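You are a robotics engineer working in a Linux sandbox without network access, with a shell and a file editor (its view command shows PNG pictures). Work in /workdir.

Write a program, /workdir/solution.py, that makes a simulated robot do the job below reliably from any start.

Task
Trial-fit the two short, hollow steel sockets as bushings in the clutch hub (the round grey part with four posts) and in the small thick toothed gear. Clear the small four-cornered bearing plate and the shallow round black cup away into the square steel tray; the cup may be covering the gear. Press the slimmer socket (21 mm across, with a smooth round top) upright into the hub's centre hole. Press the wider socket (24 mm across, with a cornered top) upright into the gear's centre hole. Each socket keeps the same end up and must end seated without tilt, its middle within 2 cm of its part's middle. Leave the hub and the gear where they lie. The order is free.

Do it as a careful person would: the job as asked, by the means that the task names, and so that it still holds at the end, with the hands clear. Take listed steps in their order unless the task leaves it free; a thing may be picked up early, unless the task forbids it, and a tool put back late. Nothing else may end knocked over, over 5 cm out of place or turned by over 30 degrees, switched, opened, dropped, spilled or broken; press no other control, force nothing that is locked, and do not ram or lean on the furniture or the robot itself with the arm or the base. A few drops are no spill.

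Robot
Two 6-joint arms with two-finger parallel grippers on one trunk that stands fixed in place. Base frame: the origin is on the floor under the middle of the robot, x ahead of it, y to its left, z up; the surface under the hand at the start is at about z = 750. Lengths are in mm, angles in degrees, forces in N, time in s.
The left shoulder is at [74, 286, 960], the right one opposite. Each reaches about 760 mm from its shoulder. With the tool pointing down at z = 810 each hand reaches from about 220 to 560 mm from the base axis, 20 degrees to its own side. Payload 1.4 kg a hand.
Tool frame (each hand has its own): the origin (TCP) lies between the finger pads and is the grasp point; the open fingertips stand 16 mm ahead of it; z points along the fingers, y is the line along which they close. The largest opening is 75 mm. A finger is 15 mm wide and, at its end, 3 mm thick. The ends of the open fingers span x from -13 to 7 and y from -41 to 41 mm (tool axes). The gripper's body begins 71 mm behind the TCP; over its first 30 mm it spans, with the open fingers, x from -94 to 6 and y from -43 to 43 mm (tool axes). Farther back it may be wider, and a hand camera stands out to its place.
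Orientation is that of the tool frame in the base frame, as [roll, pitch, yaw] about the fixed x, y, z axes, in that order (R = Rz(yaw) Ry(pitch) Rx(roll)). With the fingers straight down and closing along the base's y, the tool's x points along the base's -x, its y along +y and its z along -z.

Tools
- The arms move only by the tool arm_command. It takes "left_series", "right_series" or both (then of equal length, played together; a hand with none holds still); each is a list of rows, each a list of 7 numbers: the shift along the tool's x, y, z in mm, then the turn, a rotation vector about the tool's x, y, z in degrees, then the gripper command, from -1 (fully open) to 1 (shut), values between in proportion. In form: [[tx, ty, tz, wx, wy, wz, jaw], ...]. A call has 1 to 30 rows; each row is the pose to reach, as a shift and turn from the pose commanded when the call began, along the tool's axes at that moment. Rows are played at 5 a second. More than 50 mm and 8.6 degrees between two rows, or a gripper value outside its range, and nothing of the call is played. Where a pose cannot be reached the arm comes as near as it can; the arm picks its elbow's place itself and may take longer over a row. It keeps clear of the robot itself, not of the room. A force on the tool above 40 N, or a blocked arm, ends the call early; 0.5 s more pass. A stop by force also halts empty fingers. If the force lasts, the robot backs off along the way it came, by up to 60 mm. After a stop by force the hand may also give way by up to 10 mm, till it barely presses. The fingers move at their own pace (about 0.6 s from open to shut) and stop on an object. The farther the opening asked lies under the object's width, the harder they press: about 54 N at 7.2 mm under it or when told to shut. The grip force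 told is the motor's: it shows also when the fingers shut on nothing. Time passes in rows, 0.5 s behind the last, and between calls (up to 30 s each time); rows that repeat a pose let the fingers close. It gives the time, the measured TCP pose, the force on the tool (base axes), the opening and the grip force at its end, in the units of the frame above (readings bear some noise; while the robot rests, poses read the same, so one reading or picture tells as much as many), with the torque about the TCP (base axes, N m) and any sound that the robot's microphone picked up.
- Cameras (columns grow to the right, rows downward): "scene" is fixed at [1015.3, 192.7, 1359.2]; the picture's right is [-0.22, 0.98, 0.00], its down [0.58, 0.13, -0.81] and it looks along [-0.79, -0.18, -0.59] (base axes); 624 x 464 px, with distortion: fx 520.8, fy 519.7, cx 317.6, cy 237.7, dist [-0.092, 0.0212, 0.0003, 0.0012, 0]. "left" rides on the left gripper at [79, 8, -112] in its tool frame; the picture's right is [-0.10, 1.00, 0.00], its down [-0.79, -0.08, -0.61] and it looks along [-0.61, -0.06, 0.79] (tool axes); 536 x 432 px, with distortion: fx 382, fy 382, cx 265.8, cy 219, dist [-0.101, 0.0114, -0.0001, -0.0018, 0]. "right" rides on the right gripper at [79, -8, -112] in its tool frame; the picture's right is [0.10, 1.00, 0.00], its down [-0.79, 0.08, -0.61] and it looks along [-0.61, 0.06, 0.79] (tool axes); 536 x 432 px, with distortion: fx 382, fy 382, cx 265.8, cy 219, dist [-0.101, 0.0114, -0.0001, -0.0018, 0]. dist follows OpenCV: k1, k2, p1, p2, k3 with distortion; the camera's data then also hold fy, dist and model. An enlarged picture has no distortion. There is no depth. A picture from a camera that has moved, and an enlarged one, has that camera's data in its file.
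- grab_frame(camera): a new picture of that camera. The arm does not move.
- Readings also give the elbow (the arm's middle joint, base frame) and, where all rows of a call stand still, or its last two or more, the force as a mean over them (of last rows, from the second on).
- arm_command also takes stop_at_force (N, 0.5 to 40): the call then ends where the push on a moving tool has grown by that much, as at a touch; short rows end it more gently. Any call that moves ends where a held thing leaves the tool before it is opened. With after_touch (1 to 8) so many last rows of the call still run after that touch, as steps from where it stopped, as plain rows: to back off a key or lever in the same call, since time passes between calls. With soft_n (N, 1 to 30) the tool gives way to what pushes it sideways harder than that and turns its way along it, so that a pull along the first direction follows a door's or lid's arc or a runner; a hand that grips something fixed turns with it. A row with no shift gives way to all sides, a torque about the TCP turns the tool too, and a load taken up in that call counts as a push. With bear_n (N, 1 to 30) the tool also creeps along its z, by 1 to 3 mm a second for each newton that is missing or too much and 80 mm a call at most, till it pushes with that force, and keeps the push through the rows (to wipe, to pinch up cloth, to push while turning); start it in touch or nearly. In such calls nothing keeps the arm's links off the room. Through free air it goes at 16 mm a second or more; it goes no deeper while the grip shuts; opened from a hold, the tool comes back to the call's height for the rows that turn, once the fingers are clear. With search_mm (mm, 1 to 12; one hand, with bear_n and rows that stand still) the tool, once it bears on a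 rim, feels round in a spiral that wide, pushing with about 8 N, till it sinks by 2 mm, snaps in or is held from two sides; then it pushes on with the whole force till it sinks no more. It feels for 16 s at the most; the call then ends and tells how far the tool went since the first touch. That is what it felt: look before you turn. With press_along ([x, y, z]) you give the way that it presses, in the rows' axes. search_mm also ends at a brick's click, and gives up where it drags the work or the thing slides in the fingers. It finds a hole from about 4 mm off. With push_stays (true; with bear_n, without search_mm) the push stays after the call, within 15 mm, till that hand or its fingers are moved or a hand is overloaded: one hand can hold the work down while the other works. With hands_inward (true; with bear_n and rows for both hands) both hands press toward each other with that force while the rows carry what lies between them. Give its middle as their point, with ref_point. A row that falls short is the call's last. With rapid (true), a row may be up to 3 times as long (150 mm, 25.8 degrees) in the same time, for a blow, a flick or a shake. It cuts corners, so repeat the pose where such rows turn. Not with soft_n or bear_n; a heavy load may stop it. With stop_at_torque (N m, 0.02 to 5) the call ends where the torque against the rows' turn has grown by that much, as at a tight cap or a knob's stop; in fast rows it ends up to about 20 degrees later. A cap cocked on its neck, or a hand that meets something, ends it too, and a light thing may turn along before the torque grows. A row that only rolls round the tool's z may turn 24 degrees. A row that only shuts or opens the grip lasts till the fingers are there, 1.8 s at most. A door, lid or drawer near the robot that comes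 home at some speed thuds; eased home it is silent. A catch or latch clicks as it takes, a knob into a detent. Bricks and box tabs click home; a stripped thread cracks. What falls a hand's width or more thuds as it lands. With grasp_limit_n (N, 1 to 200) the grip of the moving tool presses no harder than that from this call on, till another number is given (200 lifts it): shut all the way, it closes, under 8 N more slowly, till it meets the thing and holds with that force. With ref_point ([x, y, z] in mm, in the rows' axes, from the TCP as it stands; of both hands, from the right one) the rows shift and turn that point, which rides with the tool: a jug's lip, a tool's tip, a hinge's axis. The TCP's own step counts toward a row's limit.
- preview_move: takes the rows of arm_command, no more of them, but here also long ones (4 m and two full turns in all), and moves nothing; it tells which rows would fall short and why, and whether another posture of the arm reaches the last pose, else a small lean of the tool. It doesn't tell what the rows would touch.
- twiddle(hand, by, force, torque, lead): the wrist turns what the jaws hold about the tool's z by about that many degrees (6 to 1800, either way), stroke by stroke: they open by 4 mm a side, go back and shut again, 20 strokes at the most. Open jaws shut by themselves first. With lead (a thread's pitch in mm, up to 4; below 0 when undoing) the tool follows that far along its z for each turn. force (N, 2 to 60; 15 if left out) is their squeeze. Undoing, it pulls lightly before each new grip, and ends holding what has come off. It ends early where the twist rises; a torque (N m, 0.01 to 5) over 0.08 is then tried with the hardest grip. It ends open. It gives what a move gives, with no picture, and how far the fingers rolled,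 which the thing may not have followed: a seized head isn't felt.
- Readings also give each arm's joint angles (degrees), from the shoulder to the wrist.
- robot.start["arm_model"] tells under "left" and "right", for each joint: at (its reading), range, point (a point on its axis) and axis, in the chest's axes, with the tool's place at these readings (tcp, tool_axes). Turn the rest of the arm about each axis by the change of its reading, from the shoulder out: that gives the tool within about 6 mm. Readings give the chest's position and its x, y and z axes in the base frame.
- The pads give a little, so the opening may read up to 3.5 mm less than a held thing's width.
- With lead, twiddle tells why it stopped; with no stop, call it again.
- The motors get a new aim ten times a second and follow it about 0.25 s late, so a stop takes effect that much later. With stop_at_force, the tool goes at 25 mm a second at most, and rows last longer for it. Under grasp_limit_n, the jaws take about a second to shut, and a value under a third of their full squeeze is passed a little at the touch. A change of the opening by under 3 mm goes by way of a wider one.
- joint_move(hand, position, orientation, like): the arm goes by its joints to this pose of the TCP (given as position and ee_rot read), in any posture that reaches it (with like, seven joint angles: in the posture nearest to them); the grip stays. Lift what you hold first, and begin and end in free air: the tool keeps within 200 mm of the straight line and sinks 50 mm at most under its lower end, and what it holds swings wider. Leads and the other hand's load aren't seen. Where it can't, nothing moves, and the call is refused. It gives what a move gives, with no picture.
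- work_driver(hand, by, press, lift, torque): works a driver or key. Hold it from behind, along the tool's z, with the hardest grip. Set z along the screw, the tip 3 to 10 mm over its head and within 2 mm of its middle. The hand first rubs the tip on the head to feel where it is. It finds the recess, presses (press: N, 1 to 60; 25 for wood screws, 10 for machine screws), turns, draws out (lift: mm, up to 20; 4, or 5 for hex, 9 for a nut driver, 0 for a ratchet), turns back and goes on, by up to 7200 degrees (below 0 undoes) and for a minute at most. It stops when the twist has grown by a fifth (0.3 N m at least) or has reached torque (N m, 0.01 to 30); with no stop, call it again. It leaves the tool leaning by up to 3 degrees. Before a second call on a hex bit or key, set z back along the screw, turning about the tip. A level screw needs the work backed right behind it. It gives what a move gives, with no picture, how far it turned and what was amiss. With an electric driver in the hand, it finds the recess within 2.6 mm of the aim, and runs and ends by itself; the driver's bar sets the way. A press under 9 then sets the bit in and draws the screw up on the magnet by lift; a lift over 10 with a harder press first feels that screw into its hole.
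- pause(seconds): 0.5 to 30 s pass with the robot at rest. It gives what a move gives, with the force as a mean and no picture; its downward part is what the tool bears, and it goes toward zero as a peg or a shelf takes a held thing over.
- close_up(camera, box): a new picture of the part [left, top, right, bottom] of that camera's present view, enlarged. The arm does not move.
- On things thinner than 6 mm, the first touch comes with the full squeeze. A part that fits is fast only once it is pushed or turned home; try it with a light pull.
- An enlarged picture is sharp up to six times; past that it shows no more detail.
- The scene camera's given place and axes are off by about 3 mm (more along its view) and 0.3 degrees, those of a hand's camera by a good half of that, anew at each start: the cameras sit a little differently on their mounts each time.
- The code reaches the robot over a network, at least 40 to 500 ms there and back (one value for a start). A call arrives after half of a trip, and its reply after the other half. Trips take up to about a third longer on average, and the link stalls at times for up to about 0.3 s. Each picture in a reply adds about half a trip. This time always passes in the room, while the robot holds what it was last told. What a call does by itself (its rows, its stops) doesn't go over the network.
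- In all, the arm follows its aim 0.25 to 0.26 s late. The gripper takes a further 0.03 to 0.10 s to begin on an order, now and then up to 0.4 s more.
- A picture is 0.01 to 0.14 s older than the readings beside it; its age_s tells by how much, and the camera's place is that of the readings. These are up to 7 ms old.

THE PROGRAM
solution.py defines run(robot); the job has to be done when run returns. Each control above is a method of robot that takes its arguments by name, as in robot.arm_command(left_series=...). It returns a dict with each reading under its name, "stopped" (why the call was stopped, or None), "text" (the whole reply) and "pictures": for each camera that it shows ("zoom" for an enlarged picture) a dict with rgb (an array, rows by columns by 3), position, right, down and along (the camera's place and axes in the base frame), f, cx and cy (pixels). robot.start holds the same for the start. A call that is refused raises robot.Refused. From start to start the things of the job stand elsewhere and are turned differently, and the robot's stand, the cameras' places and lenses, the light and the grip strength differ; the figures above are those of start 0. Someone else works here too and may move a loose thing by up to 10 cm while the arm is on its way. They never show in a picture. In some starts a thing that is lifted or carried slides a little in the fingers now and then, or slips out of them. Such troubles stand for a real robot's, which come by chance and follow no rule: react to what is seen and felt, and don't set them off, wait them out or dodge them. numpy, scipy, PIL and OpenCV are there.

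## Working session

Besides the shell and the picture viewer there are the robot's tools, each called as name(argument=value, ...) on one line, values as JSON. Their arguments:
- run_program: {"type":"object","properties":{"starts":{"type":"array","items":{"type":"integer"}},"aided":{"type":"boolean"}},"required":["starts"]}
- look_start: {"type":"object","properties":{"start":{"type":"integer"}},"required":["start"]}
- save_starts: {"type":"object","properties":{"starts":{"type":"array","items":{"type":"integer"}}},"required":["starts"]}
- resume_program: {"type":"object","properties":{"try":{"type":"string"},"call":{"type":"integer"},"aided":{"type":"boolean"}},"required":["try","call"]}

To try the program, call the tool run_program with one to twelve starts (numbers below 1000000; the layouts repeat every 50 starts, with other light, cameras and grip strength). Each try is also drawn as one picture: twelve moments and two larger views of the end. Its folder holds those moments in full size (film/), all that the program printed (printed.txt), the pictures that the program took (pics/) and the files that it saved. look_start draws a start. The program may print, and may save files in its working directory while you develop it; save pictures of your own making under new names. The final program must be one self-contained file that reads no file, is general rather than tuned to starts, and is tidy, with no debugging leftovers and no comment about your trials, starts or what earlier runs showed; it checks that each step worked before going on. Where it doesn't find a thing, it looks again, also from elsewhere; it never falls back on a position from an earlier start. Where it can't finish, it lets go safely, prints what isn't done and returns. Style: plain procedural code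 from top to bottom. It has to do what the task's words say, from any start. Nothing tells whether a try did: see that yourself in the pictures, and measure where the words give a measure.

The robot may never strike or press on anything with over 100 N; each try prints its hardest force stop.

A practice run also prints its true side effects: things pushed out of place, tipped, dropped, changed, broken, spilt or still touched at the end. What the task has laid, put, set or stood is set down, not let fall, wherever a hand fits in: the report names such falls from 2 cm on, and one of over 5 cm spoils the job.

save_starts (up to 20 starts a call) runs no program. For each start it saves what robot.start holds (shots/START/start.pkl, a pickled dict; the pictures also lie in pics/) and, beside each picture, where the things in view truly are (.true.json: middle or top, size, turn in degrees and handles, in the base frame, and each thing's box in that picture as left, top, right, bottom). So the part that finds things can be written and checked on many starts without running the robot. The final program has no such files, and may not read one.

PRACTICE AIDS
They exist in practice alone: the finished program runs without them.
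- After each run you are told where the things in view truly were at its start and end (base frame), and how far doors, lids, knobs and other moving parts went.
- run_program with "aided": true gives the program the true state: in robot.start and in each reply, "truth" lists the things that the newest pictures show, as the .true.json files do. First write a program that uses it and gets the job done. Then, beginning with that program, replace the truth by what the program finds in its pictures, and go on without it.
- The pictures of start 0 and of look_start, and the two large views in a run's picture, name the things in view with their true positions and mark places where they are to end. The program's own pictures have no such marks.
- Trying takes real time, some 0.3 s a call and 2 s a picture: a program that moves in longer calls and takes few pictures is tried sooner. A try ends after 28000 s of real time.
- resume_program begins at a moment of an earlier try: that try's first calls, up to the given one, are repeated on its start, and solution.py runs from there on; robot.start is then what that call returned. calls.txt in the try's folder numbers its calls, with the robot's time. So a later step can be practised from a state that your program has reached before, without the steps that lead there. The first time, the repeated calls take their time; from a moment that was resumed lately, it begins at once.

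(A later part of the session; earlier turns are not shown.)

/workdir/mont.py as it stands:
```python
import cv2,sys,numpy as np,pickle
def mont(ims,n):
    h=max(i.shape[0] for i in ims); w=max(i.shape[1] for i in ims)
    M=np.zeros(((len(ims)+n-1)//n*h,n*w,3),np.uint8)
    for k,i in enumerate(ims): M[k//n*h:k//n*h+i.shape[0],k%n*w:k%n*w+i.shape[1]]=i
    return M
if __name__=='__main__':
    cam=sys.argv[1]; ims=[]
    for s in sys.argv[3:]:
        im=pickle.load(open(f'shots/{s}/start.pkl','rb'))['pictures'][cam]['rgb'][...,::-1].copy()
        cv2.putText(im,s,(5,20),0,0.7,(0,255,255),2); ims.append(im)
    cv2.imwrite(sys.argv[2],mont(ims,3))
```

```bash
cd /workdir && cat dev/hook.py dev/exp5.py dev/exp1.py dev/base.py dev/util.py
```

```text
# ======== development hooks
import pickle,time,sys
np.set_printoptions(precision=1,suppress=True,linewidth=200)
LOG=open('log.txt','w')
def log(*a): print(*a,file=LOG,flush=True)
NAMES={'clutch lifter plate':'plate','steel soaking tray':'tray','socket21':'slim','socket24':'wide','clutch hub':'hub','oil spinner cup':'cup','primary drive gear':'gear','low round stool':'stool'}
TR={}; CF=open('calls.pkl','wb')
def note_truth(r):
    for t in r.get('truth') or []:
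        n=t['name']
        if n=='socket': n+=str(int(t['size'][0]))
        if n in NAMES:
            n=NAMES[n]; k=lambda t:(t['centre'],t['yaw'],t['tilt'])
            if n not in TR or k(TR[n])!=k(t): log('      TRUE',n,*k(t),t['foot_top_z'])
            TR[n]=t
class Spy:
    def __init__(s,robot): s.r=robot; s.start=robot.start; s.Refused=robot.Refused; s.n=0; s.pic=0; note_truth(s.start)
    def __getattr__(s,name):
        def f(**kw):
            r=getattr(s.r,name)(**kw); s.n+=1
            if r.get('pictures'): s.pic+=1
            if name=='arm_command':
                h='left' if 'left_series' in kw else 'right'; o={k:v for k,v in kw.items() if 'series' not in k}
                ex={k:v for k,v in r.items() if not k.startswith(('left_','right_','chest')) and 'joints allow' not in k and k not in('text','truth','pictures','clock') and v is not None}
                log('  #%d t%.0f'%(s.n,r['clock']),h[0],len(kw[h+'_series']),r[h+'_position'],'F',r[h+'_ft_force'],'gap',r[h+'_finger_gap'],r[h+'_gripper_force'],o or '',ex or '')
            if name=='arm_command': pickle.dump((s.n,kw,{k:v for k,v in r.items() if k not in('text','truth','pictures')}),CF); CF.flush()
            note_truth(r); r.pop('truth',None)
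            return r
        return f
_look=look
def look(job,hand,*a):
    v=_look(job,hand,*a); p=true_pose(job,hand)
    log('    look pic',job['robot'].pic,hand[0],v.get('agreeing'),'tool',p['pos'],Rotation.from_matrix(p['rot']@DOWN).as_euler('ZYX',degrees=True),'shift',job[hand]['shift'],turn_vector(job[hand]['twist']))
    return v
VF=open('views.pkl','wb')
def keep(job,v,tag):
    pickle.dump(dict({k:v[k] for k in('pos','rot','f','c','dist')},pic=job['robot'].pic,tag=tag,truth=dict(TR),sure=v.get('sure'),
        tools={h:true_pose(job,h) for h in HANDS},parts={k:{a:b for a,b in p.items() if a in('kind','pos','rot')} for k,p in job['parts'].items() if p}),VF); VF.flush()
_look2=look
def look(job,hand,*a):
    v=_look2(job,hand,*a); keep(job,v,'look '+hand); return v
_close_up=close_up
def close_up(job,camera,view,point,radius):
    v=_close_up(job,camera,view,point,radius); keep(job,v,'zoom '+camera); return v
def new_job(robot):
    job={'robot':robot,'reading':robot.start,'parts':{}}
    for h in HANDS: job[h]={'shift':np.zeros(3),'twist':np.eye(3),'lead':np.zeros(6),'strain':np.zeros(6),'gap':75.}
    return job
def park(job,h):
    q=joints_of(h,read_pose(job,h)); follow(job,h,joint_path(h,[q,folded(q[0]),folded(75 if h=='left' else -75)]))
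def go(job,h,pose,via=False):
    q=joints_of(h,read_pose(job,h)); g=joints_for(job,h,pose); follow(job,h,joint_path(h,[q]+[folded(g[0])]*via+[g]))
def at(h,p,lean,low):
    b=bearing(p-BASE[h]); R=attitude(b+wrap(TR['slim']['yaw']-b,60),lean); pos=np.r_[p[:2],0]-R@[-1,0,10]; pos[2]=low-(R@[7,0,TIP])[2]
    return dict(pos=pos,rot=R)
def run(robot):
    robot=Spy(robot); job=new_job(robot)
    for h in HANDS: measure_mount(job,h); park(job,h)
    V=stitched([view_of(robot.close_up(camera='scene',box=[x,y,x+178,y+132])['pictures']['zoom']) for x in np.linspace(0,624-178,4) for y in np.linspace(0,464-132,4)])
    job['chart']=grain(V,MAP_CORNER,MAP_SHAPE)
    off=fitted([V],candidates(V,'hub',np.array([150,-600]),np.array([800,600]),1)[0])['pos']-TR['hub']['centre']; off[2]=0
    h='right'; name,kind,top='slim','hub',18.3
    for k in range(2):
        p=np.r_[(TR[name]['centre']+off)[:2],750]; job[h]['gap']=45
        g=at(h,p,0,768); go(job,h,shifted(g,55*UP),k==0); v=settle(job,h,shifted(g,22*UP),1.5); robot.grab_frame(camera='scene')
    z=close_up(job,h,v,p+14*UP,25)
    s=max((fitted([z],dict(kind='socket',pos=p+[a,b,0],rot=np.eye(3))) for a in(-2,0,2) for b in(-2,0,2)),key=lambda s:s['score']); log(name,s['pos'],p,s['score'],'pic',robot.pic)
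    g=at(h,s['pos'],0,768); v=settle(job,h,g,1); set_gap(job,h,0); look(job,h); held=relative(true_pose(job,h),s); held['pos'][1]=0
    straight(job,h,shifted(g,50*UP))
    def pose(p,lean,yaw=0):
        nonlocal F; F=turn([0,0,B+yaw+dl]); R=F@turn([0,-lean,0])@turn([0,0,-dl])@DOWN; return dict(pos=G+top*UP+F@p-R@held['pos'],rot=R)
    def show(tag):
        nonlocal G
        v=look(job,h,(8,)); s=compose(true_pose(job,h),held); z=close_up(job,h,v,s['pos']+5*UP,45); z=with_gripper_hidden(z,true_pose(job,h),gap_of(job,h))
        ge=max((fitted([z],dict(kind=kind,pos=G+[a,b,0],rot=np.eye(3))) for a,b in((0,0),(2,0),(-2,0),(0,2),(0,-2))),key=lambda g:g['score']); G=ge['pos']
        log('TOUCH',tag,(s['pos']-G-top*UP)@F,G[:2],'Fz',job['reading'][h+'_ft_force'][2],TR[name]['centre'],TR[name]['yaw']-TR[kind]['yaw']); return s['pos'][2]-750-top
    for k in range(2):
        G=np.r_[(TR[kind]['centre']+off)[:2],750]; B=bearing(G-BASE[h]); dl=0; F=None; go(job,h,pose([0,0,25],0)); settle(job,h,pose([0,0,22],15),1); robot.grab_frame(camera='scene')
    show('high'); y0=wrap(45-(TR[name]['yaw']-TR[kind]['yaw']),45); c=wrap(TR[name]['yaw']-B,90); log('TOUCH corner',c,'y0',y0,gap_of(job,h))
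    dl=min(wrap(c-45,90),wrap(c+45,90),key=abs)
    for sg in (1,-1,1,-1):
        log('TOUCH === side',sg,dl)
        settle(job,h,pose([2*sg,0,7],10*sg,y0),1)
        straight(job,h,pose([2*sg,0,1],10*sg,y0),2,push=np.zeros(3)); look(job,h)
        for d in(-3,3,0,-2,1,0): straight(job,h,pose([1*sg,0,0],10*sg,y0+d),1,push=F@[-1.7*sg,0,-3]); show('hook')
        straight(job,h,true_pose(job,h),push=np.zeros(3)); straight(job,h,pose([0,0,10],0,y0),2); show('out')
    dl=min(wrap(c-30,90),wrap(c+30,90),key=abs); log('TOUCH === force')
    settle(job,h,pose([2,0,7],12,y0),1); straight(job,h,pose([2,0,1],12,y0),2,push=np.zeros(3)); look(job,h)
    for f in([-1.7,0,-3],[-4,0,-10],[-6,0,-20],[-8,0,-30]):
        for d in(-3,3,0): straight(job,h,pose([1,0,0],12,y0+d),1,push=F@f); show(f)
    for d in(0,-3,3,0): straight(job,h,pose([0,0,0],1,y0+d),1,push=F@[-2,0,-30]); show('up')
    straight(job,h,true_pose(job,h),push=np.zeros(3))
def new_job(robot):
    job={'robot':robot,'reading':robot.start,'parts':{}}
    for h in HANDS: job[h]={'shift':np.zeros(3),'twist':np.eye(3),'lead':np.zeros(6),'gap':75.}
    return job
def park(job,h):
    q=joints_of(h,read_pose(job,h)); follow(job,h,joint_path(h,[q,folded(q[0]),folded(75 if h=='left' else -75)]))
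def go(job,h,pose,via=False):
    q=joints_of(h,read_pose(job,h)); g=joints_for(job,h,pose); follow(job,h,joint_path(h,[q]+[folded(g[0])]*via+[g]))
def at(h,p,lean,low):
    R=attitude(bearing(p-BASE[h]),lean); pos=np.r_[p[:2],0]-R@[0,0,13]; pos[2]=low-(R@[7,0,TIP])[2]
    return dict(pos=pos,rot=R)
def run(robot):
    robot=Spy(robot); job=new_job(robot)
    for h in HANDS: measure_mount(job,h); log(job[h]['mount']); park(job,h)
    sc=view_of(robot.grab_frame(camera='scene')['pictures']['scene'])
    V=stitched([view_of(robot.close_up(camera='scene',box=[x,y,x+178,y+132])['pictures']['zoom']) for x in np.linspace(0,624-178,4) for y in np.linspace(0,464-132,4)])
    job['chart']=grain(V,MAP_CORNER,MAP_SHAPE)
    P={k:fitted([V],candidates(V,k,np.array([150,-600]),np.array([800,600]),1,f)[0]) for k,f in(('hub',750),('cup',764.8),('tray',750))}
    off=P['hub']['pos']-TR['hub']['centre']; off[2]=0; log('off',off)
    h='right'
    g=at(h,P['cup']['pos'],20,767); go(job,h,shifted(g,55*UP),True); look(job,h); settle(job,h,shifted(g,22*UP),1); settle(job,h,g)
    set_gap(job,h,0); straight(job,h,shifted(g,55*UP)); look(job,h)
    t=P['tray']['pos']; t=t-unit(t-BASE[h])*40
    g=at(h,t,20,755); go(job,h,shifted(g,65*UP)); look(job,h); settle(job,h,shifted(g,5*UP),1.5); straight(job,h,g); look(job,h); set_gap(job,h,66); straight(job,h,shifted(g,65*UP))
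    P['gear']=P['cup']
    for name,into,top in(('wide','gear',765),('slim','hub',782)):
        job[h]['gap']=45
        g=at(h,P[into]['pos'],0,800); go(job,h,shifted(g,20*UP)); v=settle(job,h,g,3); close_up(job,h,v,P[into]['pos'],40);log('pic',robot.pic)
        p=np.r_[(TR[name]['centre']+off)[:2],750]
        g=at(h,p,0,766); go(job,h,shifted(g,55*UP)); v=settle(job,h,shifted(g,22*UP),1.5)
        z=close_up(job,h,v,p+14*UP,25); z2=close_up(job,'scene',sc,p,25); close_up(job,'scene',sc,P[into]['pos'],25)
        s=max((fitted([z],dict(kind='socket',pos=p+[a,b,0],rot=np.eye(3))) for a in(-2,0,2) for b in(-2,0,2)),key=lambda s:s['score']); log(name,s['pos'],p,s['score'],'pic',robot.pic)
        g=at(h,s['pos'],0,766); v=settle(job,h,g); close_up(job,h,v,p+14*UP,25)
        set_gap(job,h,0); v=look(job,h); close_up(job,h,v,p+14*UP,25); held=relative(true_pose(job,h),s)
        straight(job,h,shifted(g,50*UP)); v=look(job,h); s=compose(true_pose(job,h),held); z=close_up(job,h,v,s['pos']+14*UP,25)
        s2=fitted([z],s,[2,2,2,3,3,0]); log('held',s2['pos']-s['pos'],s2['rot'][:,2]*57.3,s2['score'],'pic',robot.pic)
        g=at(h,P[into]['pos'],0,top+16); g['pos']=np.r_[P[into]['pos'][:2],top]-g['rot']@held['pos']
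        go(job,h,shifted(g,(800-top)*UP)); look(job,h); settle(job,h,shifted(g,4*UP),0.4)
        log('RESUME',robot.n); pickle.dump(dict({k:v for k,v in job.items() if k!='robot'},g=g,held=held,off=off),open(name+'.pkl','wb'))
        for k in range(10):
            p=true_pose(job,h); straight(job,h,dict(g,pos=np.r_[g['pos'][:2],p['pos'][2]-2.5])); v=look(job,h,(8,)); s=compose(true_pose(job,h),held); log('   bottom',s['pos']-off)
            if job['reading'][h+'_ft_force'][2]>18: break
        close_up(job,h,v,s['pos']+14*UP,30); close_up(job,'scene',sc,P[into]['pos'],25); log('pic',robot.pic)
        play(job,h,np.zeros((10,6)),bear_n=25); look(job,h,(8,)); log('   bottom',compose(true_pose(job,h),held)['pos']-off)
        set_gap(job,h,40); job[h]['lead']=np.zeros(6); straight(job,h,shifted(g,50*UP)); v=look(job,h); close_up(job,'scene',sc,P[into]['pos'],25); log('pic',robot.pic)
    park(job,h); robot.grab_frame(camera='scene')
import os,sys
os.chdir('/workdir'); sys.path.insert(0,'/workdir')
import glob as _g
for _f in sorted(_g.glob('src/*.py'))+['dev/util.py']: exec(compile(open(_f).read(),_f,'exec'))
import pickle,json,time,sys,glob,os
from mont import mont
np.set_printoptions(precision=2,suppress=True,linewidth=200)
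NAMES={'clutch lifter plate':'plate','steel soaking tray':'tray','socket21':'slim','socket24':'wide','clutch hub':'hub','oil spinner cup':'cup','primary drive gear':'gear','low round stool':'stool'}
def truth(tr):
    T={}
    for t in tr:
        n=t['name']
        if n=='socket': n+=str(int(t['size'][0]))
        if n in NAMES: T[NAMES[n]]=t
    return T
def loadpic(f):
    f=f.replace('.png',''); p=json.load(open(f+'.json')); p['rgb']=cv2.imread(f+'.png')[...,::-1]; return view_of(p)
def draw(view,part,size=400,text='',pts=True):
    P,_=outline(view,part); px=project(view,P); c=(px.max(0)+px.min(0))/2; h=(px.max(0)-px.min(0)).max()*0.7+5
    s=size/2/h; M=np.array([[s,0,size/2-c[0]*s],[0,s,size/2-c[1]*s]])
    im=cv2.warpAffine(view['rgb'],M,(size,size),flags=cv2.INTER_CUBIC)
    im=np.ascontiguousarray((255*(im.clip(0,255)/255)**0.7).astype(np.uint8)[...,::-1])
    if pts:
        for p in (px-c)*s+size/2: cv2.circle(im,tuple(np.round(p*8).astype(int)),6,(0,255,0),-1,cv2.LINE_AA,3)
    cv2.putText(im,text,(3,14),0,0.45,(0,255,255),1)
    return im
def loadrun(run):
    run=glob.glob(f'/workdir/runs/{run}*')[0]; fs=[f for f in sorted(glob.glob(run+'/pics/*.png'),key=lambda f:int(os.path.basename(f).split('_')[0])) if not os.path.basename(f).startswith('000')]
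    f=open(run+'/views.pkl','rb'); V={}
    while 1:
        try: v=pickle.load(f)
        except EOFError: break
        v['file']=fs[v['pic']-1]; V[v['pic']]=v
    return V,fs
def full(v): return dict(v,rgb=cv2.imread(v['file'])[...,::-1].astype(np.float32))
def loadcalls(run):
    f=open(glob.glob(f'/workdir/runs/{run}*')[0]+'/calls.pkl','rb'); C=[]
    while 1:
        try: C.append(pickle.load(f))
        except EOFError: return C
def calibrate(kind,fn,p0,scenes,free=[3,3,0,0,0,5],rounds=3,step=0.1):
    """scenes: list of (views, part). coordinate search on mean edge strength."""
    p=np.array(p0,float)
    def val(p):
        t=0
        for views,part in scenes:
            for v in views:
                _,_,_,ac,pw,_=edge_profiles(v,dict(part,edges=fn(p)),np.zeros(1)); t+=(ac/(pw+0.05**2)).mean()
        return t/sum(len(v) for v,_ in scenes)
    for r in range(rounds):
        scenes[:]=[(v,fitted(v,dict(q,edges=fn(p)),free)) for v,q in scenes]
        for i in range(len(p)):
            c=[p+np.eye(len(p))[i]*d*step for d in range(-8,9)]; p=max(c,key=val)
        print(p,round(val(p),3),np.array([q['score'] for _,q in scenes]))
    return p
```

```bash
cd /workdir && cat summ2.py && python summ2.py && cat mont.py mf.py && ls runs && ls runs/020_start0 && cat shots/3/pics/*scene*.true.json | head -60
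```

```text
import json,glob,sys,pickle,os
import numpy as np
for s in sorted(int(x) for x in os.listdir('shots')):
    T={}
    for c in ['scene','left','right']:
        for t in json.load(open(f'shots/{s}/pics/000_{c}.true.json'))['things']:
            n=t['name']
            if n=='socket': n+=str(int(t['size'][0]))
            T[n]=t
    d=pickle.load(open(f'shots/{s}/start.pkl','rb'))
    out=f"{s:2d} cam {d['pictures']['scene']['position'].astype(int)} f{d['pictures']['scene']['f']:.0f} {d['pictures']['scene']['rgb'].shape[:2]}"
    for n,a in [('clutch lifter plate','pl'),('steel soaking tray','tr'),('socket21','s21'),('clutch hub','hub'),('socket24','s24'),('primary drive gear','gear'),('oil spinner cup','cup')]:
        if n in T:
            c=T[n]['centre']; out+=f" {a} {c[0]:.0f},{c[1]:.0f}"
            if a=='cup': out+=f",{c[2]:.0f}"
            if a in('pl','hub'): out+=f"(L{np.hypot(c[0]-60,c[1]-300):.0f} R{np.hypot(c[0]-60,c[1]+300):.0f})"
        else: out+=f" {a} ---"
    print(out)
 0 cam [1015  192 1359] f521 (464, 624) pl 600,-31(L633 R603) tr 378,172 s21 286,-55 hub 429,-39(L501 R452) s24 291,-195 gear 410,-160 cup 410,-160,772
 1 cam [ 430  213 1785] f522 (464, 624) pl 650,69(L634 R696) tr 408,279 s21 464,134 hub 560,80(L546 R628) s24 364,-118 gear 460,-60 cup 460,-60,772
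 2 cam [ 604   53 1755] f512 (464, 624) pl 533,164(L492 R663) tr 355,326 s21 266,194 hub 342,61(L370 R458) s24 283,-181 gear 360,-60 cup 360,-60,772
 3 cam [ 569  205 1813] f507 (464, 624) pl 689,47(L678 R718) tr 445,259 s21 403,10 hub 509,3(L538 R542) s24 419,-241 gear 510,-110 cup 510,-110,772
 4 cam [ 476 -215 1732] f558 (464, 624) pl 650,-31(L677 R648) tr 424,184 s21 472,-41 hub 560,-20(L594 R573) s24 325,-226 gear 460,-160 cup 460,-160,772
 5 cam [ 167  132 2032] f580 (464, 624) pl 473,-375(L791 R420) tr 460,-57 s21 373,-199 hub 414,-286(L685 R354) s24 227,-446 gear 247,-332 cup 247,-332,772
 6 cam [ 429  502 2082] f580 (464, 624) pl 643,78(L624 R695) tr 414,156 s21 393,-42 hub 499,-41(L556 R510) s24 402,-246 gear 460,-160 cup 460,-160,772
 7 cam [ 435  -98 1710] f522 (464, 624) pl 637,196(L586 R761) tr 499,249 s21 349,199 hub 560,80(L546 R628) s24 538,-130 gear 460,-60 cup 460,-60,772
 8 cam [ 531   90 1800] f486 (464, 624) pl 700,19(L699 R715) tr 475,272 s21 501,78 hub 590,39(L591 R629) s24 464,-242 gear 510,-110 cup 510,-110,772
 9 cam [ 573  129 1711] f580 (464, 624) pl 650,69(L634 R696) tr 499,249 s21 351,206 hub 510,58(L511 R575) s24 455,-136 gear 460,-60 cup 460,-60,772
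10 cam [ 573  240 1707] f528 (464, 624) pl 600,-31(L633 R603) tr 369,206 s21 330,-115 hub 510,-20(L552 R530) s24 418,-348 gear 410,-160 cup 410,-160,772
11 cam [ 781  123 2063] f580 (464, 624) pl 650,69(L634 R696) tr 421,309 s21 400,-66 hub 433,96(L425 R544) s24 536,-199 gear 460,-60 cup 460,-60,772
12 cam [ 306  252 2125] f580 (464, 624) pl 550,19(L565 R585) tr 325,243 s21 289,21 hub 395,26(L433 R467) s24 273,-223 gear 360,-110 cup 360,-110,772
13 cam [ 718  178 1687] f493 (464, 624) pl 650,-31(L677 R648) tr 425,262 s21 516,67 hub 512,-23(L556 R530) s24 386,-128 gear 460,-160 cup 460,-160,772
14 cam [ 133    0 1775] f544 (464, 624) pl 600,-31(L633 R603) tr 375,146 s21 359,-37 hub 510,-20(L552 R530) s24 383,-333 gear 410,-160 cup 410,-160,772
15 cam [ 612  -36 1724] f486 (464, 624) pl 600,-31(L633 R603) tr 366,197 s21 309,56 hub 510,-20(L552 R530) s24 382,-345 gear 410,-160 cup 410,-160,772
16 cam [ 675   40 1731] f501 (464, 624) pl 600,19(L609 R627) tr 374,274 s21 333,6 hub 408,94(L404 R526) s24 341,-218 gear 410,-110 cup 410,-110,772
17 cam [ 597  196 1701] f521 (464, 624) pl 600,19(L609 R627) tr 379,316 s21 336,59 hub 510,30(L525 R558) s24 397,-167 gear 410,-110 cup 410,-110,772
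18 cam [ 535   80 1769] f436 (464, 624) pl 650,69(L634 R696) tr 384,276 s21 428,29 hub 535,94(L518 R617) s24 448,-252 gear 460,-60 cup 460,-60,772
19 cam [ 350  248 1756] f442 (464, 624) pl 595,192(L546 R727) tr 432,348 s21 358,28 hub 560,80(L546 R628) s24 473,-146 gear 460,-60 cup 460,-60,772
20 cam [ 380  172 1753] f437 (464, 624) pl 650,-31(L677 R648) tr 431,262 s21 399,-161 hub 469,3(L505 R509) s24 543,-240 gear 460,-160 cup 460,-160,772
21 cam [ 604  -98 1765] f517 (464, 624) pl 650,-31(L677 R648) tr 378,212 s21 399,-18 hub 560,-20(L594 R573) s24 398,-323 gear 460,-160 cup 460,-160,772
22 cam [ 578 -213 1747] f545 (464, 624) pl 600,69(L587 R654) tr 449,249 s21 274,165 hub 429,58(L441 R514) s24 286,-255 gear 410,-60 cup 410,-60,772
23 cam [ 461   12 1799] f504 (464, 624) pl 650,19(L653 R671) tr 428,228 s21 468,87 hub 560,30(L568 R599) s24 343,-236 gear 460,-110 cup 460,-110,772
24 cam [ 555  176 1731] f528 (464, 624) pl 600,-31(L633 R603) tr 356,229 s21 335,-11 hub 510,-20(L552 R530) s24 386,-305 gear 410,-160 cup 410,-160,772
25 cam [ 747   37 1735] f512 (464, 624) pl 700,19(L699 R715) tr 449,287 s21 394,140 hub 505,55(L508 R569) s24 533,-293 gear 510,-110 cup 510,-110,772
26 cam [ 435  117 1721] f476 (464, 624) pl 550,19(L565 R585) tr 333,207 s21 348,-53 hub 460,30(L483 R519) s24 279,-75 gear 360,-110 cup 360,-110,772
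27 cam [ 635 -145 1691] f422 (464, 624) pl 650,-31(L677 R648) tr 419,166 s21 326,-115 hub 560,-20(L594 R573) s24 343,-162 gear 460,-160 cup 460,-160,772
28 cam [ 379  314 1700] f507 (464, 624) pl 650,19(L653 R671) tr 417,263 s21 428,82 hub 560,30(L568 R599) s24 432,-171 gear 460,-110 cup 460,-110,772
29 cam [ 609  -21 1731] f443 (464, 624) pl 650,-31(L677 R648) tr 427,250 s21 319,21 hub 560,-20(L594 R573) s24 378,-179 gear 460,-160 cup 460,-160,772
30 cam [ 722   34 1692] f531 (464, 624) pl 650,19(L653 R671) tr 401,214 s21 453,-51 hub 560,30(L568 R599) s24 453,-257 gear 460,-110 cup 460,-110,772
31 cam [ 782 -144 2079] f580 (464, 624) pl 593,43(L592 R634) tr 358,240 s21 300,56 hub 451,32(L474 R513) s24 282,-307 gear 410,-110 cup 410,-110,772
32 cam [ 572  -45 1703] f462 (464, 624) pl 600,19(L609 R627) tr 405,201 s21 276,104 hub 510,30(L525 R558) s24 511,-144 gear 410,-110 cup 410,-110,772
33 cam [ 526  192 2045] f580 (464, 624) pl 600,69(L587 R654) tr 402,264 s21 372,36 hub 467,59(L473 R543) s24 445,-117 gear 410,-60 cup 410,-60,772
34 cam [ 527  155 1726] f495 (464, 624) pl 650,-31(L677 R648) tr 430,230 s21 357,-32 hub 466,-43(L531 R481) s24 423,-268 gear 460,-160 cup 460,-160,772
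35 cam [ 481  -30 1763] f454 (464, 624) pl 650,69(L634 R696) tr 417,294 s21 360,148 hub 456,85(L451 R552) s24 482,-253 gear 460,-60 cup 460,-60,772
36 cam [ 558  -33 1725] f461 (464, 624) pl 650,-31(L677 R648) tr 435,156 s21 343,-50 hub 453,-32(L514 R476) s24 395,-117 gear 460,-160 cup 460,-160,772
37 cam [ 461   82 1799] f438 (464, 624) pl 600,-31(L633 R603) tr 389,240 s21 368,91 hub 484,51(L492 R550) s24 306,-318 gear 410,-160 cup 410,-160,772
38 cam [ 630 -215 1647] f448 (464, 624) pl 650,-31(L677 R648) tr 455,170 s21 456,-107 hub 560,-20(L594 R573) s24 395,-129 gear 460,-160 cup 460,-160,772
39 cam [ 504  357 1703] f446 (464, 624) pl 700,19(L699 R715) tr 461,253 s21 409,-86 hub 481,23(L504 R531) s24 525,-282 gear 510,-110 cup 510,-110,772
import cv2,sys,numpy as np,pickle
def mont(ims,n):
    h=max(i.shape[0] for i in ims); w=max(i.shape[1] for i in ims)
    M=np.zeros(((len(ims)+n-1)//n*h,n*w,3),np.uint8)
    for k,i in enumerate(ims): M[k//n*h:k//n*h+i.shape[0],k%n*w:k%n*w+i.shape[1]]=i
    return M
if __name__=='__main__':
    cam=sys.argv[1]; ims=[]
    for s in sys.argv[3:]:
        im=pickle.load(open(f'shots/{s}/start.pkl','rb'))['pictures'][cam]['rgb'][...,::-1].copy()
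        cv2.putText(im,s,(5,20),0,0.7,(0,255,255),2); ims.append(im)
    cv2.imwrite(sys.argv[2],mont(ims,3))
import sys,cv2
from mont import mont
ims=[]
for f in sys.argv[3:]:
    im=cv2.imread(f); cv2.putText(im,f.split('/')[-1][:-4],(5,15),0,0.5,(0,255,255),1); ims.append(im)
cv2.imwrite(sys.argv[1],mont(ims,int(sys.argv[2])))
003_start0
003_start1
004_start0
004_start1
005_start1
005_start5
006_start0
007_start0
008_start0
009_start0
010_start0
011_start0
012_start0
013_start0
014_start0
015_start0
016_start0
017_start0
018_start0
019_start0
020_start0
calls.pkl
calls.txt
film
film.png
log.txt
pics
printed.txt
solution.py
views.pkl
{"time_s": 0.0, "things": [{"name": "clutch lifter plate", "centre": [689.0, 47.0, 756.0], "size": [68.0, 68.0, 12.0], "yaw": 177.0, "tilt": 0, "foot_top_z": [750.0, 762.0], "box": [200, 387, 229, 416]}, {"name": "steel soaking tray", "centre": [445.0, 259.0, 770.0], "size": [170.0, 170.0, 40.0], "yaw": -119.0, "tilt": 0, "foot_top_z": [750.0, 790.0], "box": [318, 308, 429, 420]}, {"name": "socket", "centre": [403.0, 10.0, 764.0], "size": [21.0, 18.0, 28.0], "yaw": -79.0, "tilt": 0, "foot_top_z": [750.0, 778.0], "box": [280, 272, 289, 283]}, {"name": "clutch hub", "centre": [509.0, 3.0, 766.0], "size": [111.0, 111.0, 32.0], "yaw": -73.0, "tilt": 0, "foot_top_z": [750.0, 782.0], "box": [226, 290, 279, 344]}, {"name": "oil spinner cup", "centre": [510.0, -110.0, 772.0], "size": [56.0, 56.0, 15.0], "yaw": -90.0, "tilt": 0, "foot_top_z": [765.0, 779.0], "box": [194, 270, 222, 298]}, {"name": "socket", "centre": [419.0, -241.0, 764.0], "size": [24.0, 21.0, 28.0], "yaw": -135.0, "tilt": 0, "foot_top_z": [750.0, 778.0], "box": [184, 212, 195, 224]}, {"name": "primary drive gear", "centre": [510.0, -110.0, 757.0], "size": [58.0, 57.0, 15.0], "yaw":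 -90.0, "tilt": 0, "foot_top_z": [750.0, 765.0], "box": [199, 275, 224, 300]}, {"name": "wire brush", "centre": [415.0, -470.0, 770.0], "size": [266.0, 30.0, 40.0], "yaw": 88.0, "tilt": 0, "foot_top_z": [750.0, 790.0], "handles": [[412.0, -546.0, 783.0]], "box": [70, 123, 158, 197]}, {"name": "blue plastic scraper", "centre": [524.0, -444.0, 761.0], "size": [178.0, 32.0, 22.0], "yaw": 85.0, "tilt": 0, "foot_top_z": [750.0, 772.0], "box": [63, 177, 125, 235]}]}
```

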